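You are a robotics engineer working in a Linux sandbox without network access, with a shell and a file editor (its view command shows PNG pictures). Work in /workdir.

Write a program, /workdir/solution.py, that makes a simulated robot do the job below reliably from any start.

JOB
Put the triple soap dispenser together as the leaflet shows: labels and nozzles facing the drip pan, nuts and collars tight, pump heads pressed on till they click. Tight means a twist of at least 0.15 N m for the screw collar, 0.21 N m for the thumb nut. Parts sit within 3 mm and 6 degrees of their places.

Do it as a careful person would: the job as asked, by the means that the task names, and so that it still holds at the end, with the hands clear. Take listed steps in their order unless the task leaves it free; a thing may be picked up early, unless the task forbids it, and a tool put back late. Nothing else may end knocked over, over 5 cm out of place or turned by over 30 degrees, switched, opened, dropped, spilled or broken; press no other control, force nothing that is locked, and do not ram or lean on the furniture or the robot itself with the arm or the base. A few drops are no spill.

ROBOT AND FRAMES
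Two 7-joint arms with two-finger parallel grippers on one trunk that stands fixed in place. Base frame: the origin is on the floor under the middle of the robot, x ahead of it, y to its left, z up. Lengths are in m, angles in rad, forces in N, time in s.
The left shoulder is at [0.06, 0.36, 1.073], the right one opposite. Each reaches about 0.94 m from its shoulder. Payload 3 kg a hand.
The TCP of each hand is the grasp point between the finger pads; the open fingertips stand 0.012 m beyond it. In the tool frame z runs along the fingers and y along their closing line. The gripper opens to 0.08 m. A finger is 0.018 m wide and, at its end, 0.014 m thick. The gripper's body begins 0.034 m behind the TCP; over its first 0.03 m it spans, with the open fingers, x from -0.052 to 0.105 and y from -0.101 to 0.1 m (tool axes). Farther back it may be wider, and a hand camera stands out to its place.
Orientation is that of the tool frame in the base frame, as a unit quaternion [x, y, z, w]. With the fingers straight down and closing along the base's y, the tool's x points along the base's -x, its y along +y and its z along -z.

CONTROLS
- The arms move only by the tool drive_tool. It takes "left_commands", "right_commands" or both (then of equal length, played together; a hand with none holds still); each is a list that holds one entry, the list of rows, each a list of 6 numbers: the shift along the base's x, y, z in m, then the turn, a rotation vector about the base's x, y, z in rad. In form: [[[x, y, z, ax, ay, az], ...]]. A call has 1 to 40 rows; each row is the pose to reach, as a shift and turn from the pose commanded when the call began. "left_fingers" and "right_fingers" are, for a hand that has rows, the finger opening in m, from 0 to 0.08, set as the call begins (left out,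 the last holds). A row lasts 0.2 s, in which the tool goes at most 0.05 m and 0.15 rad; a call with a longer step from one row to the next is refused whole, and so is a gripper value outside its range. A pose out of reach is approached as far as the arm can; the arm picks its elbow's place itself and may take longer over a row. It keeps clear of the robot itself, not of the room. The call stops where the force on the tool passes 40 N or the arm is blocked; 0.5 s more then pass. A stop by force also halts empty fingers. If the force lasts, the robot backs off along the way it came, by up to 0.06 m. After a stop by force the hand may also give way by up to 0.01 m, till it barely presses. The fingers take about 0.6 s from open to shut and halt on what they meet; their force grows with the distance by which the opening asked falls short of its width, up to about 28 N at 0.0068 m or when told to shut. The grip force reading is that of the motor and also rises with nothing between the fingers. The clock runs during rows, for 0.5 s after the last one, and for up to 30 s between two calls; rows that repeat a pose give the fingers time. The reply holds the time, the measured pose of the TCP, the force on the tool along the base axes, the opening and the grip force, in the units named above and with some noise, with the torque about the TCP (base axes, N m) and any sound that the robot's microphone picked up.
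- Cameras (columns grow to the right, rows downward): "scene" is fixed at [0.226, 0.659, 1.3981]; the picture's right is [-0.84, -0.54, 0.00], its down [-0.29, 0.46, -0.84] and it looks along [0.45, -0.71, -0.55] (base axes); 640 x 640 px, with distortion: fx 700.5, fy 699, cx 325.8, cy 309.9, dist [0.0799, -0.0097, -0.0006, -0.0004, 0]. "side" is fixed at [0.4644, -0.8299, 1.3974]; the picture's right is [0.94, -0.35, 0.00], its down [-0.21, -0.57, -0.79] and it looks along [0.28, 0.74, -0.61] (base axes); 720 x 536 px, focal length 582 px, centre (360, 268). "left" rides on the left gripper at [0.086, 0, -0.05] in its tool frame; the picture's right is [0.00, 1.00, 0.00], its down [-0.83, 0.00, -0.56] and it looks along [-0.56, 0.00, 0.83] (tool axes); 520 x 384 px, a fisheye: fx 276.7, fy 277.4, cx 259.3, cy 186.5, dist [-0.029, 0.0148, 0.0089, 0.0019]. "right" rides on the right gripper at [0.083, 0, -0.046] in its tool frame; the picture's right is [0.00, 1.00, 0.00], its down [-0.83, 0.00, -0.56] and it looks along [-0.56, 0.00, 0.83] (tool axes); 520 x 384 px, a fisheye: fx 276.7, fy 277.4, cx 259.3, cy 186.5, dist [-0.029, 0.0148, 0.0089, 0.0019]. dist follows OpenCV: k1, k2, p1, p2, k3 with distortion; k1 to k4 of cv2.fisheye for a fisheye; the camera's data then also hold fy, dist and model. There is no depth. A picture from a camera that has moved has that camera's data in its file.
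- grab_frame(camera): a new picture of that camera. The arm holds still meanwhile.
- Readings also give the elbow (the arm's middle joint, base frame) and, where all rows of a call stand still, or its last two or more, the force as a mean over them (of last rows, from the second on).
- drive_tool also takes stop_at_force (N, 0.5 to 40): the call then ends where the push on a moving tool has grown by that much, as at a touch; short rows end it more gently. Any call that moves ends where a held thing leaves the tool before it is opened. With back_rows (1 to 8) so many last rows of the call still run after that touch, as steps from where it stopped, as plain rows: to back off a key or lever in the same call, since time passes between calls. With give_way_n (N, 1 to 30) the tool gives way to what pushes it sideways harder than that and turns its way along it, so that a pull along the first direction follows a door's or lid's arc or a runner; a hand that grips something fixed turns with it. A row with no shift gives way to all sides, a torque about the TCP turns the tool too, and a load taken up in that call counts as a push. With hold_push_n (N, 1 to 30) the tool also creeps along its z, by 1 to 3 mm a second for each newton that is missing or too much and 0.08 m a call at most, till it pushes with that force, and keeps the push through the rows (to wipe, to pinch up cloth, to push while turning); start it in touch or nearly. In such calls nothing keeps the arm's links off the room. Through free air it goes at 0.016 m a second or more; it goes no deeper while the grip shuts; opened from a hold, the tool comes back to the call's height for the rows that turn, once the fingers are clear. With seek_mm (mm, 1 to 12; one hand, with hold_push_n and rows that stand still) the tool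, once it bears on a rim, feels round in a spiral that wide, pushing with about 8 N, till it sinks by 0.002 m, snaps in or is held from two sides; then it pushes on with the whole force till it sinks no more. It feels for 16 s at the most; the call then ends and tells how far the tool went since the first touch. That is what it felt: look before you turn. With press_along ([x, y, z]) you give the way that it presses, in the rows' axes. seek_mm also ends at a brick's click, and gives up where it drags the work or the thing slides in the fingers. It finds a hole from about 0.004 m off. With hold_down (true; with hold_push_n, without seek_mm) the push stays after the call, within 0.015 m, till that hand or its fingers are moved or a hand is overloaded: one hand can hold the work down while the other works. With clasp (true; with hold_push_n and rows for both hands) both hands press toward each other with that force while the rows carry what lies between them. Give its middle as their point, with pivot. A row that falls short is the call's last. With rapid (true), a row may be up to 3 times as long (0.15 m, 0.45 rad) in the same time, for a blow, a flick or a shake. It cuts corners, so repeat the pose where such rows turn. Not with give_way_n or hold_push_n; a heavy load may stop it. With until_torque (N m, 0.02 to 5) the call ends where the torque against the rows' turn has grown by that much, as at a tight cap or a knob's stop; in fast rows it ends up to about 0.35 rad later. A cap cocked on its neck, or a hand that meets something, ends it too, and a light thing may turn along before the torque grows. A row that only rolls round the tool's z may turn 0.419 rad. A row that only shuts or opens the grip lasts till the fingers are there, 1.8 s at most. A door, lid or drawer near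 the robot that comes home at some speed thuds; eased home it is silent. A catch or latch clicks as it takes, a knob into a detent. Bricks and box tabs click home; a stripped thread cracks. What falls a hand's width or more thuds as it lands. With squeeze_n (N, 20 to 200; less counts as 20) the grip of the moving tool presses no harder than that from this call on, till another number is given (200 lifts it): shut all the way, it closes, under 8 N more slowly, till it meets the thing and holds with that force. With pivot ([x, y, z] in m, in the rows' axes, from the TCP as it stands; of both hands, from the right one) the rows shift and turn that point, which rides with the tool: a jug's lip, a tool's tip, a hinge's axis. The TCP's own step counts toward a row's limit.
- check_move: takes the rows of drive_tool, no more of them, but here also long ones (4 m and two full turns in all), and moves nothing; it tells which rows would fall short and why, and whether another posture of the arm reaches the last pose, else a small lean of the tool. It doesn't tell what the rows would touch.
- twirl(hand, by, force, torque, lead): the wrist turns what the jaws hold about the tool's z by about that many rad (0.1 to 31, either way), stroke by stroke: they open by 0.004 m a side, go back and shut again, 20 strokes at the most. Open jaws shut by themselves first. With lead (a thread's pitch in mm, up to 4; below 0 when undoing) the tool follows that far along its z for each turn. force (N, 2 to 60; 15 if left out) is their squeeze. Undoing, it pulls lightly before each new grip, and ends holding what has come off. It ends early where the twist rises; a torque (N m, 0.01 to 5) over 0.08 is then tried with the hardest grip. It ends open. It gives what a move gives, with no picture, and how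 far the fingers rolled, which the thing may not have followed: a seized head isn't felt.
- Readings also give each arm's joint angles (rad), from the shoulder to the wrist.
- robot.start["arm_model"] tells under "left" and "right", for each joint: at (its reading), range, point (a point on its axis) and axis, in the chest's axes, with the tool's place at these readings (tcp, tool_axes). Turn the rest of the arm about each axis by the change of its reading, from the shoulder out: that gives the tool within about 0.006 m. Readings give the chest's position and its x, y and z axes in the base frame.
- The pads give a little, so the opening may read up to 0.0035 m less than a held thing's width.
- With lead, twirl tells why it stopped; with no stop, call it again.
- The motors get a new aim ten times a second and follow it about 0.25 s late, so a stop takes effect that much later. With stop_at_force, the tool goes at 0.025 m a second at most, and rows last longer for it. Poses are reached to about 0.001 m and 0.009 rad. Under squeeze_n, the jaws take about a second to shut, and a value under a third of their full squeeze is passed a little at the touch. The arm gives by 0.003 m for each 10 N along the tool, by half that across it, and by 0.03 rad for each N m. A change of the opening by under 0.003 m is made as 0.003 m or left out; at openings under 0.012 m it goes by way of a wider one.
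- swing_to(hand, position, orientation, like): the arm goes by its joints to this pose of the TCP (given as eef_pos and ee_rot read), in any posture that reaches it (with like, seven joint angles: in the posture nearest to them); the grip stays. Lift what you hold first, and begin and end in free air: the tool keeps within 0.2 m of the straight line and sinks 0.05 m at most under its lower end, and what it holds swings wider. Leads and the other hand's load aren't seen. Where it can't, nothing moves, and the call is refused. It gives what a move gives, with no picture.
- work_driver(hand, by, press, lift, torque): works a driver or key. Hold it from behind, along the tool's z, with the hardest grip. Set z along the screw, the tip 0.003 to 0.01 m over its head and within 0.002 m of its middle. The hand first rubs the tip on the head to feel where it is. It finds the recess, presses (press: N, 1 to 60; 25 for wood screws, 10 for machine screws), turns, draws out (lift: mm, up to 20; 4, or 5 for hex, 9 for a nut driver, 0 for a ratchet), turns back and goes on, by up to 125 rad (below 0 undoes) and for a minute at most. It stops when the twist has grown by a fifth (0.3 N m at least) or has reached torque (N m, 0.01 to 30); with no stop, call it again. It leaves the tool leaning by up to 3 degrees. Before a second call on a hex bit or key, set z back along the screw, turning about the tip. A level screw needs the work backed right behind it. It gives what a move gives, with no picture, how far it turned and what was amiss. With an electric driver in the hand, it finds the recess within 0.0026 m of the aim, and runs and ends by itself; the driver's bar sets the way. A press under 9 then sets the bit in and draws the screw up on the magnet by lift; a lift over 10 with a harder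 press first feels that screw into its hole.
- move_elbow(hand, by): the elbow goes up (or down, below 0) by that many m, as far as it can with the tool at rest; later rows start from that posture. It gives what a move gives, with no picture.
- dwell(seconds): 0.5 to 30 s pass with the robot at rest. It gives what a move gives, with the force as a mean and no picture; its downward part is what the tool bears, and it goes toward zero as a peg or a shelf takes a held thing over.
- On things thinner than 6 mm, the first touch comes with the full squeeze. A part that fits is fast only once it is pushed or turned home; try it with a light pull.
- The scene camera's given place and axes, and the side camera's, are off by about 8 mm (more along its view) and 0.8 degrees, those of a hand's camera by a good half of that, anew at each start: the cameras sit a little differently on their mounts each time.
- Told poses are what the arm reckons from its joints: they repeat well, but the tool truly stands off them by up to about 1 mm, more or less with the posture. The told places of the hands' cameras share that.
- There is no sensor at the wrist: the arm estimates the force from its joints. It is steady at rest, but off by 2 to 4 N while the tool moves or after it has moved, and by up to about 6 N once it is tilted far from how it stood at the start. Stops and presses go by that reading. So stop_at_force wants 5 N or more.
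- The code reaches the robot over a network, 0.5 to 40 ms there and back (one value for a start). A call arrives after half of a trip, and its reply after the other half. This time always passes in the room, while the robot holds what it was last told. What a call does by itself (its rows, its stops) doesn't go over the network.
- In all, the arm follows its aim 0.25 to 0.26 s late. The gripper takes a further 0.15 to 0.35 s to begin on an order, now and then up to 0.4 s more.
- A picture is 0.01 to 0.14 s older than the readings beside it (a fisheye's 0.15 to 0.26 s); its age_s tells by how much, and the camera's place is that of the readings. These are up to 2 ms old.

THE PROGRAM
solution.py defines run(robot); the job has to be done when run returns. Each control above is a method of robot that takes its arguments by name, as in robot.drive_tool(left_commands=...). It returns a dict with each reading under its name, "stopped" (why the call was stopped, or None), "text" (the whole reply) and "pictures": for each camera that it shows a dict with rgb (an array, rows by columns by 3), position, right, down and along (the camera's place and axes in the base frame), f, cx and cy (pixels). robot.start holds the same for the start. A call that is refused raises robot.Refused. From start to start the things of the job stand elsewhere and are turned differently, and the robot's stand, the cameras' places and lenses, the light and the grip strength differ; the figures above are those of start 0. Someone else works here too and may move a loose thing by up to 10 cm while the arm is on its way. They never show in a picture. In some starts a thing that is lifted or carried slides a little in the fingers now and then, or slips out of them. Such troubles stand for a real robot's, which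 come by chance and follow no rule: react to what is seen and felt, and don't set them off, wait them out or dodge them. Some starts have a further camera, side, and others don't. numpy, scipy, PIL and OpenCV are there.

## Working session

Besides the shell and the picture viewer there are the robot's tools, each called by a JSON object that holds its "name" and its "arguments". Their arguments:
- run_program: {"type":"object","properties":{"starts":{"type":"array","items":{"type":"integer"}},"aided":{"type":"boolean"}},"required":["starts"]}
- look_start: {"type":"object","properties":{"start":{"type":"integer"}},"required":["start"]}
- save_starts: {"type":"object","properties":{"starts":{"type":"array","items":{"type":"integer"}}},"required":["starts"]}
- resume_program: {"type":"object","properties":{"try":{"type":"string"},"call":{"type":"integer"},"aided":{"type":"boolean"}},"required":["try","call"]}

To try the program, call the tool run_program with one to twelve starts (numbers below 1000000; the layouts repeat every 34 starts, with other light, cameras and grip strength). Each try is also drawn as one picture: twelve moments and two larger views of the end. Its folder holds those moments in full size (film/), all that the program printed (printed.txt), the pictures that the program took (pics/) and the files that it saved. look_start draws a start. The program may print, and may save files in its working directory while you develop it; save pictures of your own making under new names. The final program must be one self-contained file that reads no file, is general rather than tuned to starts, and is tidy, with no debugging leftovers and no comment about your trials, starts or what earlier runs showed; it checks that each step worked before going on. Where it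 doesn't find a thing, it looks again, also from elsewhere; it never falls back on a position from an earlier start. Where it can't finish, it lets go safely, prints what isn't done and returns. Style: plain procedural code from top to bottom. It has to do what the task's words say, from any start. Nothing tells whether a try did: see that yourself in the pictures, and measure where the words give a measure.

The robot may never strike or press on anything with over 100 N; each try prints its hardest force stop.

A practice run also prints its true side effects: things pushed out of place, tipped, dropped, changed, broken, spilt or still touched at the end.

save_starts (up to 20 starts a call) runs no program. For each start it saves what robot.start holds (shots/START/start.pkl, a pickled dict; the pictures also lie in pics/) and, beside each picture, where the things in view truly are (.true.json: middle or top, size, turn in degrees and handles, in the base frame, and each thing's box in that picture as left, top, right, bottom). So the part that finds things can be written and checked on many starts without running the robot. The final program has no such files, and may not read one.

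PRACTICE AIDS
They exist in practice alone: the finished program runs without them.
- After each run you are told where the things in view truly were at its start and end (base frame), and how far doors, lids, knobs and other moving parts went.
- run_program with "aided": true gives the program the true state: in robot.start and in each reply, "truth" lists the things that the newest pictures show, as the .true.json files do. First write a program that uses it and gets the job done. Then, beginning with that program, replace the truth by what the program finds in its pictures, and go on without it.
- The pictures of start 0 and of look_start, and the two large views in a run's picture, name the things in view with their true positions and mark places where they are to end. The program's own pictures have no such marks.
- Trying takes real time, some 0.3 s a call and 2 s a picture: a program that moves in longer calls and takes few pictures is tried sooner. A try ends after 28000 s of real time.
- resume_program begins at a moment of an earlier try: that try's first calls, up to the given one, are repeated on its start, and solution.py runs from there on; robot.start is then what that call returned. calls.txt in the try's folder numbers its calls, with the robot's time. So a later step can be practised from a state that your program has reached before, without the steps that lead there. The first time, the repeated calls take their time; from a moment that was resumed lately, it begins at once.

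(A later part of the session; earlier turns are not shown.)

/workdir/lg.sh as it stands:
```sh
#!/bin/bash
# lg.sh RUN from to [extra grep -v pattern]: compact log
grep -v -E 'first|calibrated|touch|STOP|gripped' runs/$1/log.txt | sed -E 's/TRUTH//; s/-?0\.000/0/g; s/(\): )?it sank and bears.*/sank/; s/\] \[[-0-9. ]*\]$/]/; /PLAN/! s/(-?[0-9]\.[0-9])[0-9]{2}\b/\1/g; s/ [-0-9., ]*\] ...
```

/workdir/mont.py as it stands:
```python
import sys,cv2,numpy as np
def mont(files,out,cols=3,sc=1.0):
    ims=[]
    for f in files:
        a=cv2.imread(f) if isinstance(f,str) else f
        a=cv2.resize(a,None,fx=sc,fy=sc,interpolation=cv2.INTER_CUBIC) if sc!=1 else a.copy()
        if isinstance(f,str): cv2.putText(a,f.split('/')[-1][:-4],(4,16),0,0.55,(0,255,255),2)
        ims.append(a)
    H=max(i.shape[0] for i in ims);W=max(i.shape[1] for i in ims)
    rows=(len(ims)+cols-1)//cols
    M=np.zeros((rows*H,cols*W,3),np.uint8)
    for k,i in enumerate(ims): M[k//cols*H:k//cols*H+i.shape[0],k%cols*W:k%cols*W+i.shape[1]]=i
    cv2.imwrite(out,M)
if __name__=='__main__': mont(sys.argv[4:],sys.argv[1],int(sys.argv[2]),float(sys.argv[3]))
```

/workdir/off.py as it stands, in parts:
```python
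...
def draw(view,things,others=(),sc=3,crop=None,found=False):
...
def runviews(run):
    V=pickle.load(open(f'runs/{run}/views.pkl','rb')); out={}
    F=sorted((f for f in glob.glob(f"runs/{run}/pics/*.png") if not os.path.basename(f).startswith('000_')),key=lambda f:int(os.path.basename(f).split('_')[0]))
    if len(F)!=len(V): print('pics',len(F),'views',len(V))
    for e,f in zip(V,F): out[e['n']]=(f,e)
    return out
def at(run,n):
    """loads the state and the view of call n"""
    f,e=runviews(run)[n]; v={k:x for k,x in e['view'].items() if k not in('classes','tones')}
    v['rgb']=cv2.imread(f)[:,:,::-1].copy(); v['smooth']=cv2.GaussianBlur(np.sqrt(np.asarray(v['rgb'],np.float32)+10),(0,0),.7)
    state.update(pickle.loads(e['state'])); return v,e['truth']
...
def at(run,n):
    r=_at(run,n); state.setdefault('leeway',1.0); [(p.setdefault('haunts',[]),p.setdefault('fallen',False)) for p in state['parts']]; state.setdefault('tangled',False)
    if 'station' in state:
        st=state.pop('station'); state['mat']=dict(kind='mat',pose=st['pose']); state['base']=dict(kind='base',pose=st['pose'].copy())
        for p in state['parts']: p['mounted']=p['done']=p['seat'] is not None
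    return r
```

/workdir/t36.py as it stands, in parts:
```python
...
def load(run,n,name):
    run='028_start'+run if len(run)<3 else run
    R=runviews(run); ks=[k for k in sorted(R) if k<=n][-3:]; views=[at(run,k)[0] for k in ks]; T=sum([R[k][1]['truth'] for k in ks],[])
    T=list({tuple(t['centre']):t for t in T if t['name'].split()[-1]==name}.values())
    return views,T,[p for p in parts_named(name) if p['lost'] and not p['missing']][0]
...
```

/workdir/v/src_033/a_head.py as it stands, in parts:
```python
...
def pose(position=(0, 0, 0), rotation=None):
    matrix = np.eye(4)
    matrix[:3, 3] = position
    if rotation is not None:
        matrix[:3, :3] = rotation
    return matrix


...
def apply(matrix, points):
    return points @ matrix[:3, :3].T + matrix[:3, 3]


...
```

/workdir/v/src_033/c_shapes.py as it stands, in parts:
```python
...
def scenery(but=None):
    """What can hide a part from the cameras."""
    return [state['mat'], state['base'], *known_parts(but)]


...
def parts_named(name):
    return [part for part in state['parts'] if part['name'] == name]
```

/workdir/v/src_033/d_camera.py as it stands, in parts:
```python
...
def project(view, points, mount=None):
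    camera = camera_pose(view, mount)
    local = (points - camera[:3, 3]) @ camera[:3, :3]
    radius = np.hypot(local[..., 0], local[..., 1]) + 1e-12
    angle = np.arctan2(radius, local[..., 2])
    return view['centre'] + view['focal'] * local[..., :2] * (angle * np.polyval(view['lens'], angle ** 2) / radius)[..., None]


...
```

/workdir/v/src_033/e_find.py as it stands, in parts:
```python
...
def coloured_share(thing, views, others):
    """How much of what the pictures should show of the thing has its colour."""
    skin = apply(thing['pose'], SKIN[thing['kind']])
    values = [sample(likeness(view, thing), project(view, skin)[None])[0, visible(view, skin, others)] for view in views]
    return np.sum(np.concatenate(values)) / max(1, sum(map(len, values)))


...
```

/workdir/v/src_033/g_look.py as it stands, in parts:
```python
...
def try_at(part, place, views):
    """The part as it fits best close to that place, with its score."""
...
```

```bash
cd /workdir; grep -H -A3 FAKE runs/036_start*/log.txt | grep -v " F " | cut -c15-150 | head -30; grep -h " finish " runs/036_start*/log.txt | sed -E 's/.*finish ([-0-9.]+) .*dyaw ([-0-9]+).*/\1:\2/' | tr '\n' ' '
```

```text
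137/log.txt:911 t1850 FAKE
137/log.txt-911 t1850 finish 11.05 False TRUTH(err [0.5 -3.8 0.1] tilt 1/0 dyaw 12)
137/log.txt-936 t1887 base 0.67 [0.0472 -0.0328 -0.0025] -0.006267 [0.764 0.000 0.749]
137/log.txt-936 t1887 confirm head 0.48 0.86 0.23 [-0.657 -0.608 0.287] TRUTH(err [-0.5 -4.4 0.5] tilt 1/0 dyaw 12)

138/log.txt:963 t1915 FAKE
138/log.txt-963 t1915 finish -12.63 False TRUTH(err [0.6 4.5 0.4] tilt 1/0 dyaw -11)
138/log.txt-987 t1949 base 0.71 [0.137 -0.144 -0.015] 0.01049 [0.765 0.001 0.750]
138/log.txt-987 t1949 confirm head 0.68 0.93 0.43 [0.133 -1.047 0.425] TRUTH(err [0.589 0.361 0.600] tilt 1/0 dyaw -1)

141/log.txt:912 t1843 FAKE
141/log.txt-912 t1843 finish 11.09 False TRUTH(err [1.0 -3.5 -0.1] tilt 1/0 dyaw 12)
141/log.txt-936 t1878 base 0.79 [0.005 -0.135 -0.015] 0.0166 [0.765 0.001 0.749]
141/log.txt-936 t1878 confirm head 0.43 0.82 0.23 [-0.342 -0.235 0.132] TRUTH(err [0.3 -3.9 0.2] tilt 0/0 dyaw 12)

153/log.txt:918 t1965 FAKE
153/log.txt-918 t1965 finish 12.09 False TRUTH(err [1.3 -3.2 0.9] tilt 1/0 dyaw 11)
153/log.txt-942 t1999 base 0.82 [-0.014 0.090 -0.007] 0.02211 [0.765 0.000 0.749]
153/log.txt-942 t1999 confirm head 0.42 0.80 0.25 [0.247 -0.170 0.121] TRUTH(err [0.0 -3.0 0.9] tilt 1/0 dyaw 11)
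-0.86:0 -1.79:0 -0.98:0 -1.76:1 1.44:1 0.43:1 11.05:12 -0.58:12 -0.99:11 0.03323:0 -0.60:1 0.13:0 -0.45:-0 -12.63:-11 10.00:-1 0.53:-1 1.08:-0 -1.08:-0 -1.49:0 -0.67:0 -1.46:1 -0.76:0 -1.18:1 -0.94:-0 -1.76:0 -0.49:-0 -0.65:0 0.65:0 0.23:0 -1.02:-0 -2.10:-0 1.14:0 0.65:1 11.09:12 -0.42:12 -0.13:11 -0.15:-0 -0.75:1 0.60:-0 -0.10:1 1.43:1 0.31:1 -0.48:1 -1.20:1 0.10:0 -0.25:1 -0.50:1 -1.50:1 0.12:0 -0.61:1 3.61:-0 0.33:0 0.93:0 12.09:11 -0.39:11 -9.42:2 -0.53:0 -1.34:3 -0.29:2 -1.61:0 -0.31:1 -0.85:1 
```

```bash
cd /workdir; ./lg.sh 036_start142 800 1400 | grep -v " F " | head -90
```

```text
807 t1756 held head 0.64 [-0.1 -0.0 -0.1] [0.0 0.1 0.2] (err [0.0 -0.9 2.1] tilt 0/6 dyaw -1) 0.0081
809 t1760 lowered head 1.41 True [00 00]
828 t1785 press False -2.95
845 t1807 base 0.75 [0.0 0.4 -0.0] 0.02859 [0.7 -0.0 0.7]
845 t1807 confirm head 0.22 0.78 0.08328 [-0.0 -0.2 -0.6] (err [-0.6 -1.6 11.7] tilt 10/51 dyaw -14)
845 t1807 MISHAP the head is not where it was
861 t1827 found head 0.0994 (err [-0.6 -1.8 12.3] tilt 10/51 dyaw -14)
861 t1827 found head 0.20 (err [-273.5 41.1 -144.7] tilt 6/51 dyaw -9)
880 t1859 found head 0.20 (err [-8.6 -0.9 7.2] tilt 19/51 dyaw -21)
880 t1859 found head 0.20 (err [-8.6 -0.9 7.2] tilt 19/51 dyaw -21)
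896 t1888 found head 0.0283 (err [-273.1 41.4 -144.4] tilt 7/51 dyaw -10)
896 t1888 found head 0.35 (err [-194.9 -97.5 -6.1] tilt 18/0 dyaw 77)
896 t1888 PLAN head right 1.02 seat [0.025 0.313 -0.949 0.514 -0.395 0.758] [0 0 -1.000 0.744 -0.002 0.916] 0.0628
904 t1903 confirm head 0.13 0.23 -0.002175 [0 0.9 -0.0] (err [-195.7 -95.4 -5.6] tilt 18/0 dyaw 77)
904 t1903 MISHAP the head is not where it was
921 t1926 found head 0.06409 (err [-195.1 -95.4 -4.7] tilt 17/0 dyaw 78)
921 t1926 found head 0.09371 (err [-220.2 60.8 -10.3] tilt 18/0 dyaw -128)
938 t1954 found head 0.08081 (err [-275.1 34.1 -142.5] tilt 13/51 dyaw -7)
938 t1954 found head 0.19 (err [-280.4 -59.0 -140.9] tilt 16/51 dyaw -0)
954 t1978 found head 0.39 (err [-194.2 -99.3 -0.7] tilt 21/0 dyaw 76)
954 t1978 found head 0.39 (err [-194.2 -99.3 -0.7] tilt 21/0 dyaw 76)
954 t1978 PLAN head right 0.92 seat [-0.046 0.361 -0.931 0.515 -0.397 0.763] [0 0 -1.000 0.743 -0.001 0.916] 0.0628
959 t1993 confirm head 0.06863 0.22 -0.02548 [0.5 0.2 0.0] (err [-193.6 -99.0 -0.7] tilt 22/0 dyaw 76)
959 t1993 MISHAP the head is not where it was
976 t2017 found head 0.02694 (err [-194.5 -99.4 -2.0] tilt 19/0 dyaw 76)
976 t2017 found head 0.13 (err [-194.3 8.7 -14.7] tilt 9/0 dyaw -56)
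993 t2050 found head 0.02316 (err [-8.3 -1.6 6.9] tilt 19/51 dyaw -20)
993 t2050 found head 0.18 (err [-108.7 285.6 -152.4] tilt 22/0 dyaw -153)
1009 t2072 found head 0.14 (err [-280.6 -58.8 -141.4] tilt 15/51 dyaw -0)
1009 t2072 found head 0.14 (err [-280.6 -58.8 -141.4] tilt 15/51 dyaw -0)
1025 t2096 found head 0.38 (err [-194.2 -99.2 -1.0] tilt 21/0 dyaw 76)
1025 t2096 found head 0.38 (err [-194.2 -99.2 -1.0] tilt 21/0 dyaw 76)
1025 t2096 PLAN head right 0.90 seat [-0.059 0.357 -0.932 0.515 -0.397 0.763] [0 0 -1.000 0.743 -0.001 0.916] 0.0628
1030 t2116 confirm head 0.06731 0.25 -0.01544 [-0.2 0.6 0] (err [-194.5 -98.6 -1.0] tilt 21/0 dyaw 76)
1030 t2116 MISHAP the head is not where it was
1047 t2139 found head 0.11 (err [-194.2 7.8 -14.7] tilt 9/0 dyaw -57)
1047 t2139 found head 0.16 (err [140.7 -52.7 -2.8] tilt 29/0 dyaw -72)
1063 t2163 found head 0.04766 (err [-280.2 -58.8 -140.6] tilt 17/51 dyaw -3)
1063 t2163 found head 0.20 (err [-234.5 -83.0 -139.8] tilt 76/51 dyaw 77)
1082 t2198 found head 0 (err [-193.9 -98.7 -5.8] tilt 17/0 dyaw 77)
1082 t2198 found head 0.11 (err [-224.9 216.1 -159.5] tilt 15/0 dyaw 112)
1099 t2230 found head 0.12 (err [-233.2 -79.5 -142.3] tilt 90/51 dyaw 77)
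1099 t2230 found head 0.12 (err [-233.2 -79.5 -142.3] tilt 90/51 dyaw 77)
1121 t2269 found head 0.10 (err [-229.8 -79.8 -133.8] tilt 81/51 dyaw 75)
1121 t2269 found head 0.10 (err [-229.8 -79.8 -133.8] tilt 81/51 dyaw 75)
1138 t2302 found head 0.12 (err [-235.0 -83.5 -140.0] tilt 75/51 dyaw 77)
1138 t2302 found head 0.26 (err [-230.5 -281.5 -5.3] tilt 0/0 dyaw -169)
1160 t2336 found head 0.007812 (err [-192.9 -100.6 -1.3] tilt 23/0 dyaw 75)
1160 t2336 found head 0.10 (err [-243.1 241.5 -157.5] tilt 13/0 dyaw 61)
1179 t2372 found head 0.0352 (err [-195.1 -98.5 -2.8] tilt 20/0 dyaw 75)
1179 t2372 found head 0.09912 (err [-197.6 -105.7 -10.6] tilt 7/0 dyaw 109)
1179 t2372 PLAN head right 2.06 spare [0.058 0.200 -0.978 0.708 -0.298 0.771] [-0.208 0 -0.978 0.583 0.150 0.770] 0.0628
1196 t2423 held head 0.53 [-0.1 0.0 -0.3] [-0.0 -0.6 0.5] (err [-0.6 -0.4 0.7] tilt 1/2 dyaw -1) 0.0629
1198 t2426 lowered head 0.79 True [00 00]
1202 t2430 PLAN head right 0.66 seat [-0.006 -0.197 -0.980 0.580 0.134 0.767] [0 0 -1.000 0.763 -0.001 0.919] 0.0233
1218 t2456 held head 0.62 [1.1 0.2 -1.8] [0.2 -1.3 1.3] (err [-0.7 0.4 0.4] tilt 1/1 dyaw -2) 0.0227
1220 t2459 lowered head 23.76 True [00 00]
1224 t2462 held head 0.42 [-0.6 0.1 -4.1] [0.1 -1.1 -0.1] (err [-1.6 -0.3 -9.2] tilt 1/34 dyaw -1) 0.0224
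1226 t2464 lowered head 19.52 True [2.0 0.0]
1230 t2467 held head 0.43 [-0.1 0.2 -0.3] [-0.0 -2.2 0.3] (err [-1.7 -0.0 -10.9] tilt 2/40 dyaw -2) 0.0227
1232 t2469 lowered head 19.50 True [0.0 -2.0]
1236 t2472 held head 0.40 [0.2 -0.0 -0.4] [-0.0 -0.5 0.2] (err [-2.2 0.2 -11.3] tilt 1/40 dyaw -2) 0.0227
1238 t2474 lowered head 19.54 True [-2.0 -0.0]
1242 t2476 held head 0.34 [-0.0098 0.0018 0.0133] [-0.0 -0.3 0.3] (err [-1.5 0.0 -10.7] tilt 0/39 dyaw -2) 0.0227
1244 t2479 lowered head 19.23 True [-0.0 2.0]
1248 t2481 held head 0.41 [0.0 -0.1 0.0] [0.0 -0.4 0.2] (err [-1.3 -0.2 -10.9] tilt 0/39 dyaw -3) 0.0227
1250 t2483 lowered head 19.27 True [00 00]
1254 t2486 held head 0.33 [-0.0 0.2 -0.1] [0.0 -0.2 -0.3] (err [-1.6 0.3 -11.0] tilt 0/39 dyaw -2) 0.0227
1256 t2488 lowered head 19.20 True [2.0 0.0]
1260 t2491 held head 0.36 [0.0 -0.1 0.1] [-0.0 -0.2 0.2] (err [-1.2 0.3 -11.0] tilt 0/39 dyaw -3) 0.0227
1262 t2493 lowered head 18.75 True [0.0 -2.0]
1266 t2496 held head 0.35 [-0.0 -0.0 0.0] [0.0 -0.3 -0.1] (err [-1.5 -0.1 -11.2] tilt 0/39 dyaw -1) 0.0227
1268 t2498 lowered head 18.15 True [-2.0 -0.0]
1272 t2500 held head 0.37 [0.0 0.1 -0.2] [-0.0 -0.2 -0.0] (err [-1.4 -0.0 -11.4] tilt 0/39 dyaw -2) 0.0227
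1274 t2502 lowered head 19.08 True [-0.0 2.0]
1276 t2504 MISHAP the head did not go into its seat
1282 t2513 held head 0.33 [0.1 -0.0 0.5] [0.0 -0.1 -0.3] (err [-0.4 -1.3 -11.3] tilt 13/26 dyaw -1) 0.0227
1284 t2515 lowered head 5.19 True [00 00]
1288 t2520 MISHAP the head is not where it was
1305 t2541 base 0.77 [0.0 -0.1 -0.0] 0.03981 [0.7 0 0.7]
1321 t2561 found head 0.51 (err [-1.2 -0.6 -0.4] tilt 13/13 dyaw -0)
1321 t2561 PLAN head left 0.72 seat [-0.010 -0.225 -0.974 0.580 0.146 0.769] [0 0 -1.000 0.763 -0.001 0.919] 0.0233
1340 t2592 held head 0.50 [2.0 -0.4 -0.2] [0.1 -4.1 -0.1] (err [0.6 -0.4 0.5] tilt 4/6 dyaw 0) 0.0227
1342 t2594 lowered head 21.89 True [00 00]
1346 t2597 held head 0.31 [-0.8 -0.2 -6.2] [-0.1 3.3 -0.6] (err [3.0 -0.8 -3.2] tilt 2/24 dyaw 1) 0.0227
1348 t2599 lowered head 23.15 True [-2.0 0.0]
1352 t2602 held head 0.17 [-0.0 0.2 0.1] [0.0 0.1 -0.3] (err [2.3 -1.2 -8.5] tilt 0/37 dyaw 2) 0.0227
1354 t2604 lowered head 19.92 True [0.0 2.0]
1358 t2607 held head 0.11 [-0.2 0.0 0.7] [-0.0 0.6 0.1] (err [1.2 -0.3 -12.5] tilt 0/39 dyaw 2) 0.0227
1360 t2609 lowered head 19.91 True [2.0 -0.0]
```

```bash
cd /workdir; awk '$1>=785 && $1<=846' runs/036_start142/log.txt | grep -v " F " | cut -c1-170; cat t53.py; cat t44.py; python - <<'E'
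import pickle
V=pickle.load(open('/workdir/runs/036_start142/views.pkl','rb'))
for v in V:
    if 800<v['n']<850: print(v['n'],v['view']['hand'],[(t['centre'],t['tilt'],t['yaw']) for t in v['truth'] if t['name']=='pump head' and abs(t['centre'][1])<.03])
E
```

```text
788 t1721 base 0.82 [0.106 -0.065 -0.017] 0.002294 [0.763 -0.001 0.749]
788 t1721 confirm head 0.55 0.96 0.41 [0.613 -0.310 0.261] TRUTH(err [0.571 -0.825 -0.025] tilt 0/0 dyaw 1)
788 t1721 home head True 0.26
788 t1721 PLAN head left 2.26 seat [0.574 0.004 -0.819 0.607 -0.291 0.772] [0.574 -0.004 -0.819 0.721 -0.003 0.924] 0.0084
794 t1741 confirm head 0.44 0.84 0.42 [0.361 0.386 0.036] TRUTH(err [0.096 -0.468 -0.551] tilt 1/0 dyaw -0)
798 t1746 confirm head 0.47 0.91 0.18 [-1.010 0.325 0.089] TRUTH(err [-0.6 0.2 1.9] tilt 6/0 dyaw -1)
800 t1749 gripped head 0.0081 0.0084 34.90 [-1.4 0.2 1.9]
807 t1756 held head 0.64 [-0.109 -0.047 -0.146] [0.023 0.197 0.246] TRUTH(err [0.0 -0.9 2.1] tilt 0/6 dyaw -1) 0.0081
809 t1760 lowered head 1.41 True [0.0000 0.0000]
813 t1764 confirm head 0.36 0.96 0.11 [-0.4 -1.9 -0.1] TRUTH(err [0.4 -2.7 10.5] tilt 11/50 dyaw -10)
823 t1777 STOP drive_tool stopped in row 4 (left hand): the force on the tool passed its limit at 40 N (the readings are from after the stop); the commanded pose is now t
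828 t1785 press False -2.95
845 t1807 base 0.75 [0.091 0.434 -0.012] 0.02859 [0.764 -0.001 0.749]
845 t1807 confirm head 0.22 0.78 0.08328 [-0.097 -0.247 -0.645] TRUTH(err [-0.6 -1.6 11.7] tilt 10/51 dyaw -14)
845 t1807 MISHAP the head is not where it was
from off import *
run=sys.argv[1]; out=[]
for n in map(int,sys.argv[2].split(',')):
    v,_=at(run,n); plan=state['carrying']; things=[p for p in state['parts'] if not p['lost'] and p['kind'] in('pump','collar','head')and (p['mounted'] or p['done'])]
    if plan: things=[dict(plan['part'],pose=v['tool']@plan['held'])]+things
    c=project(v,(v['tool']@np.array([0,0,.02,1]))[:3]) if len(sys.argv)<4 else project(v,np.array(eval(sys.argv[3])))
    a=draw(v,things,sc=3); a=cv2.getRectSubPix(a,(500,500),(float(round(c[0]*3)),float(round(c[1]*3)))); cv2.putText(a,str(n),(5,20),0,.7,(0,255,255),2); out.append(a)
while len(out)%3: out.append(0*out[0])
cv2.imwrite('v/o.png',np.vstack([np.hstack(out[i:i+3]) for i in range(0,len(out),3)]))
from off import *
run=sys.argv[1]; R=runviews(run); ns=[k for k in sorted(R) if int(sys.argv[2])<=k<=int(sys.argv[3])]; print(ns)
ims=[cv2.imread(R[k][0]) for k in ns][:8]; ims+=[0*ims[0]]*(-len(ims)%4)
cv2.imwrite('v/o.png',np.vstack([np.hstack(ims[i:i+4]) for i in range(0,len(ims),4)]))
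807 left [([0.744, -0.002, 0.943], 6, -90.0)]
813 left [([0.743, -0.002, 0.897], 50, -81.0)]
834 left [([0.744, -0.003, 0.895], 51, -76.0)]
840 left [([0.744, -0.003, 0.895], 51, -76.0)]
845 left [([0.744, -0.003, 0.895], 51, -76.0)]
```

```bash
cd /workdir; python t53.py 036_start142 807,813,834,840,845,861 "(.76,0,.9)"
```

```text
(no output)
```

View /workdir/v/o.png

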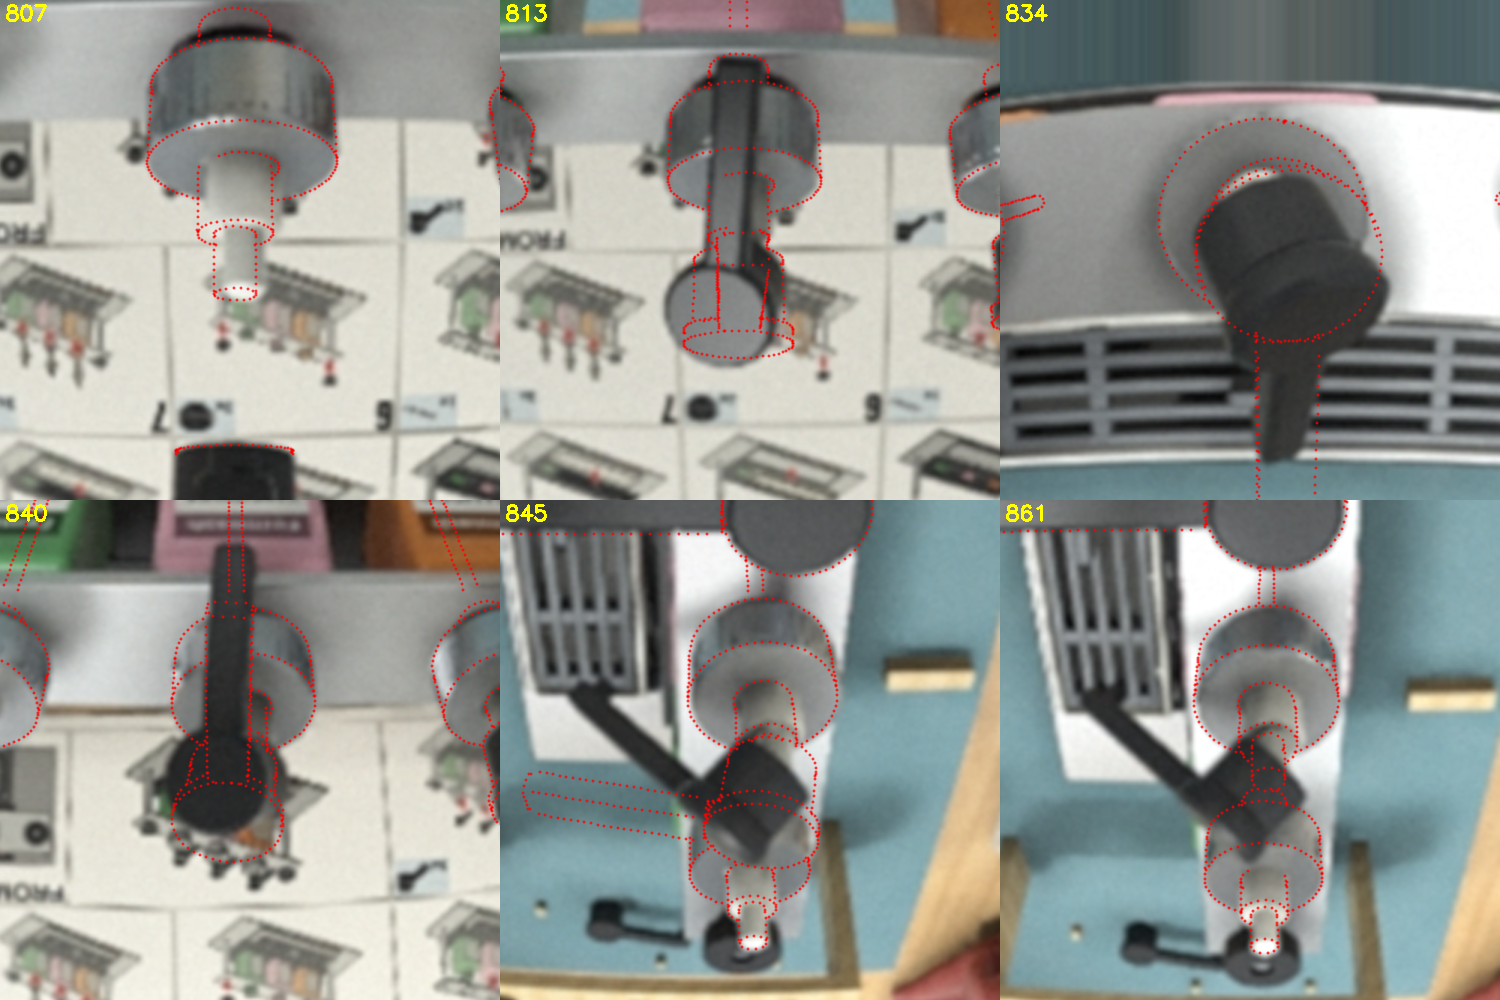

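```bash
cd /workdir; cat > t63.py <<'E'
from off import *
def case(run,ns):
    vs=[at(run,n)[0] for n in ns]; v,T=at(run,ns[-1])
    return vs,T
out=[]
for run,ns,y in (('036_start142',(851,856,861),0),('036_start142',(870,875,880),0),('032_start102',None,None)):
    R=runviews(run)
    if ns is None:
        print([l[:100] for l in open(f'runs/{run}/log.txt') if ('head' in l and ('MISHAP' in l or 'PLAN' in l))][:4], [n for n in R if 640<n<760]); continue
    ns=[min(R,key=lambda k:abs(k-n)) for n in ns]; vs,T=case(run,ns)
    head=[p for p in parts_named('head') if p['lost']][0]
    pump=min(parts_named('pump'),key=lambda p:np.linalg.norm(p['pose'][:2,3]-head['pose'][:2,3]))
    top=apply(pump['pose'],np.array([0,0,.03])); res=[]; t0=time.time()
    for tilt,roll,yaw in itertools.product((25,50),(-25,0,25),(-20,0,20)):
        Rm=Rotation.from_euler('xyz',(roll,-tilt,yaw),degrees=True).as_matrix()
        tr=try_at(dict(head,fallen=False),pose(top-Rm@(0,0,.004),Rm),vs); res.append((tr['score'],(tilt,roll,yaw),tr))
    res.sort(key=lambda r:-r[0]); print(run,ns,'%.0fs'%(time.time()-t0))
    for s,k,tr in res[:4]:
        print('  %.2f'%s,k,Rotation.from_matrix(tr['pose'][:3,:3]).as_euler('xyz',degrees=True).round(),(1000*(np.linalg.inv(tr['pose'])@np.r_[top,1])[:3]).round(1),coloured_share(tr,vs,scenery()))
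    tr=res[0][2]
    for v in vs:
        c=project(v,top); a=draw(v,[tr],scenery(),sc=3); out.append(cv2.getRectSubPix(a,(360,360),(float(round(c[0]*3)),float(round(c[1]*3)))))
cv2.imwrite('v/o.png',np.vstack([np.hstack(out[i:i+3]) for i in range(0,len(out),3)]))
E
python t63.py
```

```text
036_start142 [850, 856, 861] 4s
  0.31 (50, 25, 0) [ 27. -47.  -6.] [ 1.1 -0.2  3.1] 0.9662257
  0.30 (50, 25, -20) [ 26. -47.  -6.] [ 1.  -0.   2.8] 0.9654595
  0.26 (25, 25, 0) [ 29. -44.  -6.] [ 1.5 -0.   4.5] 0.95767003
  0.23 (25, 25, -20) [ 39. -35. -25.] [1.5 0.6 3. ] 0.885409
036_start142 [870, 873, 880] 1s
  0.00 (50, -25, -20) [-25. -49. -20.] [0.  0.3 3.7] 0.35742188
  0.00 (25, -25, 0) [-25. -25.   0.] [ 0. -0.  4.] 0.0
  0.00 (25, -25, 20) [-25. -25.  20.] [ 0. -0.  4.] 0.0
  0.00 (25, 0, 0) [  0. -25.   0.] [0. 0. 4.] 0.0
['752 t1683 PLAN head right 0.20 seat [0.000 -0.000 -1.000 0.729 -0.420 0.768] [0.000 0.000 -1.000 0.7', '795 t1738 MISHAP the head is not where it was\n', '868 t1856 PLAN head right 0.29 seat [0.000 0.000 -1.000 0.632 -0.442 0.767] [0.000 0.000 -1.000 0.74', '933 t2038 MISHAP the head did not go into its seat\n'] [642, 646, 654, 660, 668, 672, 682, 688, 693, 701, 705, 713, 719, 727, 731, 741, 747, 752, 757]
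```

View /workdir/v/o.png

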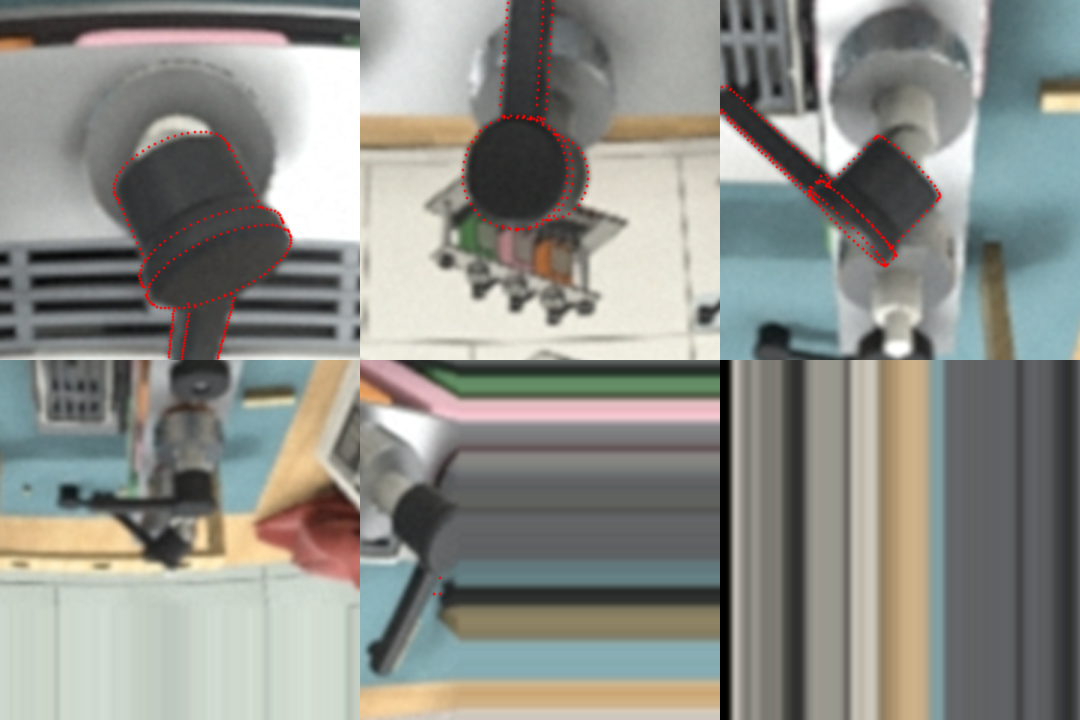

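```bash
cd /workdir && ls && wc -l src/* && cat mk.sh && ls runs | tail -30
```

```text
droptest.py
e.py
e1.py
e_a.py
ed.py
fake.py
geo.py
lg.sh
lib0.py
mk.sh
mkres.py
mock.py
mont.py
off.py
p1.py
p2.py
p3.py
p4.py
p5.py
p6.py
p7.py
p8.py
pall.sh
pics
probe.py
res.py
runs
scan.py
shots
solution.py
src
start0
stress.py
summ.py
t1.py
t10.py
t11.py
t12.py
t13.py
t14.py
t15.py
t16.py
t17.py
t18.py
t19.py
t2.py
t20.py
t21.py
t22.py
t23.py
t24.py
t25.py
t26.py
t27.py
t28.py
t29.py
t3.py
t30.py
t31.py
t32.py
t33.py
t34.py
t35.py
t36.py
t37.py
t38.py
t39.py
t4.py
t40.py
t41.py
t42.py
t43.py
t44.py
t45.py
t46.py
t47.py
t48.py
t49.py
t5.py
t50.py
t51.py
t52.py
t53.py
t54.py
t55.py
t56.py
t57.py
t58.py
t59.py
t6.py
t60.py
t61.py
t62.py
t63.py
t7.py
t8.py
t9.py
tune.py
v
x1.py
x2.py
    65 src/a_head.py
   105 src/b_move.py
   178 src/c_shapes.py
   209 src/d_camera.py
   319 src/e_find.py
   303 src/f_plan.py
   288 src/g_look.py
   472 src/h_act.py
    53 src/z_main.py
    53 src/zz_dev.py
  2045 total
#!/bin/sh
cd /workdir
if [ "$1" = final ]; then cat src/[a-z]_*.py | grep -v '# DEV$' > solution.py
else cat src/[a-z]_*.py src/zz_dev.py $1 > solution.py; fi
python -c "import solution" && wc -l solution.py
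032_start130
032_start132
032_start133
033_start102
033_start108
033_start111
033_start121
033_start125
033_start129
033_start48
033_start50
033_start60
033_start67
034_start41
034_start47
034_start51
034_start58
035_start47
035_start51
035_start58
036_start136
036_start137
036_start138
036_start139
036_start140
036_start141
036_start142
036_start147
036_start152
036_start153
```

```bash
cd /workdir && cat src/g_look.py
```

```text
# ---------------------------------------------------------------- getting about and looking

PARKED = {hand: pose((0.45, 0.5 * SIDE[hand], 1.08), downward()) for hand in HANDS}

# Places of the hand for the first pictures, in the mat's x and y, and its height, yaw and lean.
SURVEY = {'left': [(-0.125, 0.03, 0.23, 0, 0), (-0.045, 0.1, 0.23, -1.57, 0), (-0.045, 0.38, 0.27, -1.57, 0),
                   (-0.005, 0.3, 0.27, -3.14, 0), (-0.125, 0.32, 0.27, 0, -0.2), (-0.065, 0.2, 0.27, 1.27, 0)],
          'right': [(-0.125, -0.03, 0.23, 0, 0), (-0.045, -0.1, 0.23, 1.57, 0), (-0.045, -0.35, 0.23, 1.57, 0),
                    (-0.005, -0.25, 0.25, 3.14, 0), (-0.125, -0.32, 0.25, 0, -0.2), (-0.065, -0.15, 0.25, -1.27, 0)]}


def look(hand):
    call('dwell', seconds=0.5)
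    picture = state['robot'].grab_frame(camera=hand)['pictures'][hand]
    return make_view(hand, picture, tool_pose(hand), opening(hand))


def shift_world(change):
    for thing in (state['mat'], state['base'], *state['parts']):
        if thing['pose'] is not None:
            thing['pose'] = change @ thing['pose']


def use(hand):
    """Parks the other hand and takes on this arm's reckoning of where things are. Returns how that shifts them."""
    other = state['hand']
    shift = state['bias'][hand] - state['bias'][other]
    if other != hand:
        travel(other, PARKED[other])
        shift_world(pose(shift))
        state['hand'] = hand
    return shift


def bump(hand, reason):
    """The mishap of meeting something unforeseen, after which the base and the parts nearby are looked for anew."""
    state['setbacks'].append((hand, tool_pose(hand)))
    state['base doubted'] = True
    for part in known_parts():
        if not part['mounted'] and part['kind'] != 'pump' and np.linalg.norm((middle(part) - tool_pose(hand)[:3, 3])[:2]) < 0.15:
            part.update(lost=True, fallen=True)
    return Mishap(reason)


def check_arrival(hand, target):
    distance, angle = gap(tool_pose(hand), target)
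    if distance > 0.005 or angle > 0.05:
        note('SHORT', hand, 1000 * (tool_pose(hand) - target)[:3, 3], angle, stretch(hand, target), wrist_roll(hand, target), str(state['readings'][hand + '_joint angles']), state['readings']['text'][:300].replace('\n', ' '))  # DEV
        state['setbacks'].append((hand, target))
        state['tangled'] = True
        raise Mishap('the arm fell short')


def wound_up(hand):
    """Whether the arm has fallen short, or its shoulder or wrist has flipped over."""
    joints = state['readings'][hand + '_joint angles']
    return state['tangled'] or abs(joints[0]) > 2.2 or joints[5] < 0


def unwind(hand):
    """Swings the arm, high above the table, back to its parking place and its usual posture."""
    tool = tool_pose(hand)
    note('UNWIND', hand, state['tangled'], bool(state['carrying']), str(state['readings'][hand + '_joint angles']))  # DEV
    move(hand, raised(hand, tool, PARKED[hand][2, 3]), pose((0.5, tool[1, 3], PARKED[hand][2, 3]), tool[:3, :3]))
    call('swing_to', hand=hand, position=PARKED[hand][:3, 3].tolist(), orientation=[0, 1, 0, 0], like=[0, -0.5, 0, 2.4, 0, 1.2, 0])
    forget_aim(hand)
    state['tangled'] = False


def pass_over(hand, target, width, things, go_to, load=None):
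    """Takes the hand over the things to the target, corner by corner; it starts afresh once if the arm winds itself up."""
    for last_try in (False, True):
        if wound_up(hand):
            unwind(hand)
        for corner in route(hand, tool_pose(hand), target, width, things, load):
            go_to(corner)
            if wound_up(hand) and not last_try:
                break
        else:
            break
    check_arrival(hand, target)


def travel(hand, target, fingers=None):
    """Takes the empty hand to the target, gently where it comes down low."""
    def go_to(corner):
        gently = {'stop_at_force': 10} if corner[2, 3] < min(state['aim'][hand][2, 3] - 0.005, TABLE_HEIGHT + 0.17) else {}
        stopped = move(hand, corner, fingers=fingers, **gently)
        if stopped:
            raise bump(hand, stopped)

    target = shifted(target, use(hand))
    pass_over(hand, target, max(opening(hand), fingers or 0), obstacles(), go_to)


def viewpoints(point, things, toward=None):
    """Hand poses from which the camera has a clear sight of the point, the easiest first."""
    found = []
    for hand, yaw, height, ahead in itertools.product(HANDS, np.radians(range(0, 360, 30)), (0.11, 0.16, 0.21), (0, -0.06, 0.05)):
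        rotation = downward(yaw)
        tool = drawn_in(hand, pose(point + height * UP + ahead * rotation[:, 0], rotation))
        sight = apply(tool, CAMERA) - point
        across, down = abs(sight @ rotation[:, 1]), np.arctan2(sight @ rotation[:, 0], sight[2])
        if in_reach(hand, tool) and across < 0.1 and 0.15 < down < 0.85 and (toward is None or unit(sight) @ toward > 0.35):
            hidden = any(hidden_by(SHAPES[thing['kind']]['solids'], apply(np.linalg.inv(thing['pose']), point[None]),
                                   apply(np.linalg.inv(thing['pose']), point + sight))[0] for thing in things)
            found.append((strain(hand, tool) + 3 * np.linalg.norm(sight) + 5 * across + hidden + 0.3 * (hand != state['hand']), hand, tool, unit(sight)))
    return sorted(found, key=lambda entry: entry[0])


def look_around(point, part, count, toward=None):
    """Pictures of a place from different sides, all with one hand's camera."""
    choices, views, sights = viewpoints(point, scenery(part), toward), [], []
    while len(views) < count and choices:
        choices.sort(key=lambda entry: entry[0] + sum(2 * max(0, entry[3] @ sight - 0.6) / 0.4 for sight in sights))
        _, hand, tool, sight = choices.pop(0)
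        if tightness(hand, tool, 0.08, obstacles()) == 0 and tool[2, 3] > TABLE_HEIGHT + 0.15:
            travel(hand, tool, fingers=0.08)
            views.append(look(hand))
            sights.append(sight)
            choices = [entry for entry in choices if entry[1] == hand]
    return views


def survey(hand):
    """Pictures of this hand's side of the table."""
    views = []
    for x, y, z, yaw, lean in SURVEY[hand]:
        use(hand)
        target = drawn_in(hand, state['mat']['pose'] @ pose((x, y, z), downward(yaw, lean)))
        move(hand, raised(hand, tool_pose(hand), min(target[2, 3], TABLE_HEIGHT + 0.24)), target, fingers=0.08)
        views.append(look(hand))
    return views


def check_base(part=None):
    """Looks whether the base has slid and follows it with the parts on it. Returns pictures that show the part too."""
    point = apply(state['base']['pose'], np.array([-0.03, 0, 0.06]))
    views = look_around(point if part is None else 0.4 * point + 0.6 * middle(part), part, 3)
    base, others = dict(state['base']), [state['mat'], *known_parts()]
    share = refit(base, views, others, (0.004, 0.004, 0.0003, 0.0001, 0.0001, 0.02))
    if share < 0.4:
        share, base = max((share, base), find_base(views, 'base'), key=lambda entry: entry[0])
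    change = base['pose'] @ np.linalg.inv(state['base']['pose'])
    note('base', share, 1000 * (base['pose'] - state['base']['pose'])[:3, 3], np.degrees(change[1, 0]), base['pose'][:3, 3])  # DEV
    if share > 0.3:
        for thing in (state['base'], *[other for other in state['parts'] if other['mounted']]):
            thing['pose'] = change @ thing['pose']
    state['base doubted'] = False
    return views


def take_note(part, found, views, needed):
    note('found', part['name'], found['score'], against_truth(found))  # DEV
    if found['score'] > needed:
        part.update(pose=found['pose'], lost=False)
        if part['kind'] in ROUND and abs(part['pose'][2, 2]) < 0.7:
            part['pose'] = part['pose'] @ pose(rotation=turn(UP, np.arctan2(part['pose'][2, 1], part['pose'][2, 0])))
        if part['kind'] == 'flask':
            forget_label(part)
            read_label(part, views)


def try_at(part, place, views):
    """The part as it fits best close to that place, with its score."""
    trial, others = dict(part, pose=place), scenery()
    chosen = best_views(trial, views, others)
    refit(trial, chosen, others, (0.004, 0.004, 0.004, 0.12, 0.12, 0.12))
    rate(trial, chosen, others)
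    if part['fallen']:
        trial['score'] *= max(1, loneliness(trial, chosen))
    return trial


def find_in(views, parts):
    """Looks in the pictures for lost parts, first where they may be expected and then anywhere."""
    expected = []
    for part in parts:
        expected.append([try_at(part, place, views) for place in (part['pose'], *part['haunts']) if place is not None])
        if expected[-1] and not part['fallen']:
            take_note(part, max(expected[-1], key=score_of), views, 0.42)
    for part, trials in zip(parts, expected):
        if part['lost']:
            found = max([search(part, views, scenery()), *trials], key=score_of)
            for ledge in LEDGES * part['fallen']:
                if found['score'] < 0.35:
                    found = max(found, search(part, views, scenery(), ledge), key=score_of)
            take_note(part, found, views, 0.31)
            if part['lost'] and found['score'] > 0.13:
                part['haunts'] = [found['pose'], *part['haunts'][:2]]


def look_closely(part, place):
    """Looks for a lost part around that place, and for others that were lost there."""
    point = middle(dict(part, pose=place))
    views = look_around(np.r_[point[:2], np.clip(point[2], TABLE_HEIGHT + 0.06, TABLE_HEIGHT + 0.14)], part, 3)
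    if views:
        find_in(views, [other for other in state['parts'] if other is part or other['lost'] and other['pose'] is not None
                        and np.linalg.norm(middle(other) - point) < 0.12])


def locate(part):
    """Looks for a lost part, where it may be expected and then all over the table."""
    visited = []
    for hand in (None, *sorted(HANDS, key=lambda hand: hand != state['hand'])):
        if part['lost'] and hand:
            find_in(survey(hand), [part])
        for place in (part['pose'], *part['haunts']):
            if part['lost'] and place is not None and all(np.linalg.norm((place - other)[:2, 3]) > 0.04 for other in visited):
                visited.append(place)
                look_closely(part, place)
    part['missing'] = part['lost']
    part['fallen'] |= part['lost']


def look_for_label(flask):
    """Looks at the faces of the flask that have not been seen, until it is clear which has the label."""
    for _ in range(2):
        unseen = [flask['pose'][:3, :3] @ turn(UP, face * np.pi / 2)[:, 0] for face in np.flatnonzero(flask['sureness'] == 0)]
        for inward in unseen:
            if not label_is_known(flask) and inward[2] < 0.5:
                read_label(flask, look_around(middle(flask) - 0.024 * inward, flask, 1, -inward))


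def touch_down(hand):
    """Feels the height of the base or the mat, which pictures from above cannot tell, and sets the camera's mount by it."""
    use(hand)
    base, things = state['base']['pose'], obstacles()
    spots = ([base @ pose((-0.062, y, 2 * PLATE[5])) for y in np.arange(-0.12, 0.13, 0.02)]
             + [state['mat']['pose'] @ pose((x, y, 0)) for x in (-0.16, -0.06, 0.03) for y in np.arange(-0.35, 0.36, 0.025)])
    tools = [spot @ pose(FINGERTIP * UP, downward(yaw)) for spot in spots for yaw in np.radians(range(0, 360, 90))]
    tools.sort(key=lambda tool: strain(hand, tool) + 3 * gap(tool, base)[0])
    tool = next((tool for tool in tools if is_clear(hand, along_line(shifted(tool, 0.07 * UP), -0.063 * UP), 0, things, limit=0.2)), None)
    if tool is None:
        raise Mishap('there is no free spot to touch')
    travel(hand, shifted(tool, 0.07 * UP), fingers=0)
    move(hand, shifted(tool, 0.024 * UP), step=0.02, stop_at_force=8)
    errors = [np.inf]
    for _ in range(4):
        if not move(hand, shifted(tool, -0.022 * UP), step=0.002, stop_at_force=6):
            break
        errors.append((tool_pose(hand) - tool)[2, 3])
        note('touch', hand, errors[-1], tool[:3, 3])  # DEV
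        if abs(errors[-1] - errors[-2]) < 0.0008:
            state['mount'][hand][:3] -= errors[-1] * np.array([0, -0.559, 0.829])
            state['bias'][hand] += errors[-1] * UP
            shift_world(pose(errors[-1] * UP))
            move(hand, shifted(tool, 0.07 * UP), step=0.02)
            return True
        move(hand, shifted(tool_pose(hand), 0.004 * UP))
    raise bump(hand, 'the fingers did not touch down where they should')


def first_sight(hand):
    """A picture that shows the base, and the base as it is found there."""
    for y in (0.1, -0.1, 0.25):
        move(hand, pose((0.55, y * SIDE[hand], 1.08), downward()), fingers=0.08)
        view = look(hand)
        learn_mat_colour(view)
        share, base = find_base([view], 'base on mat')
        note('first', share, base['pose'][:3, 3])  # DEV
        if share > 0.3:
            return view, base
    raise Mishap('the base is nowhere to be seen')


def get_bearings(hand):
    """Finds the base, calibrates this hand's camera and finds the parts on its side."""
    use(hand)
    view, base = first_sight(hand)
    if hand == HANDS[0]:
        state['mat']['pose'] = state['base']['pose'] = base['pose']
    views = [view] + survey(hand)
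    state['mount'][hand] = calibrate_by_features(views)
    _, base = find_base(views[:3], 'base on mat')
    fit(base, views, [], (0.003, 0.003, 0.003, 0.001, 0.001, 0.01), (3, 2, 1.5), with_mount=True)
    place = pose(base['pose'][:3, 3], levelling(base['pose'][:3, :3])[0] @ base['pose'][:3, :3])
    note('calibrated', place[:3, 3], state['mount'][hand])  # DEV
    if hand != HANDS[0]:
        state['bias'][hand] = (place - state['mat']['pose'])[:3, 3]
    shift_world(place @ np.linalg.inv(state['mat']['pose']))
    if hand == HANDS[0]:
        for name, holders in HOLDERS.items():
            for part, holder in zip(parts_named(name), holders):
                part.update(pose=place @ pose(holder), lost=name != 'pump')
    find_in(views, [part for part in state['parts'] if part['lost'] and part['side'] == hand])
```

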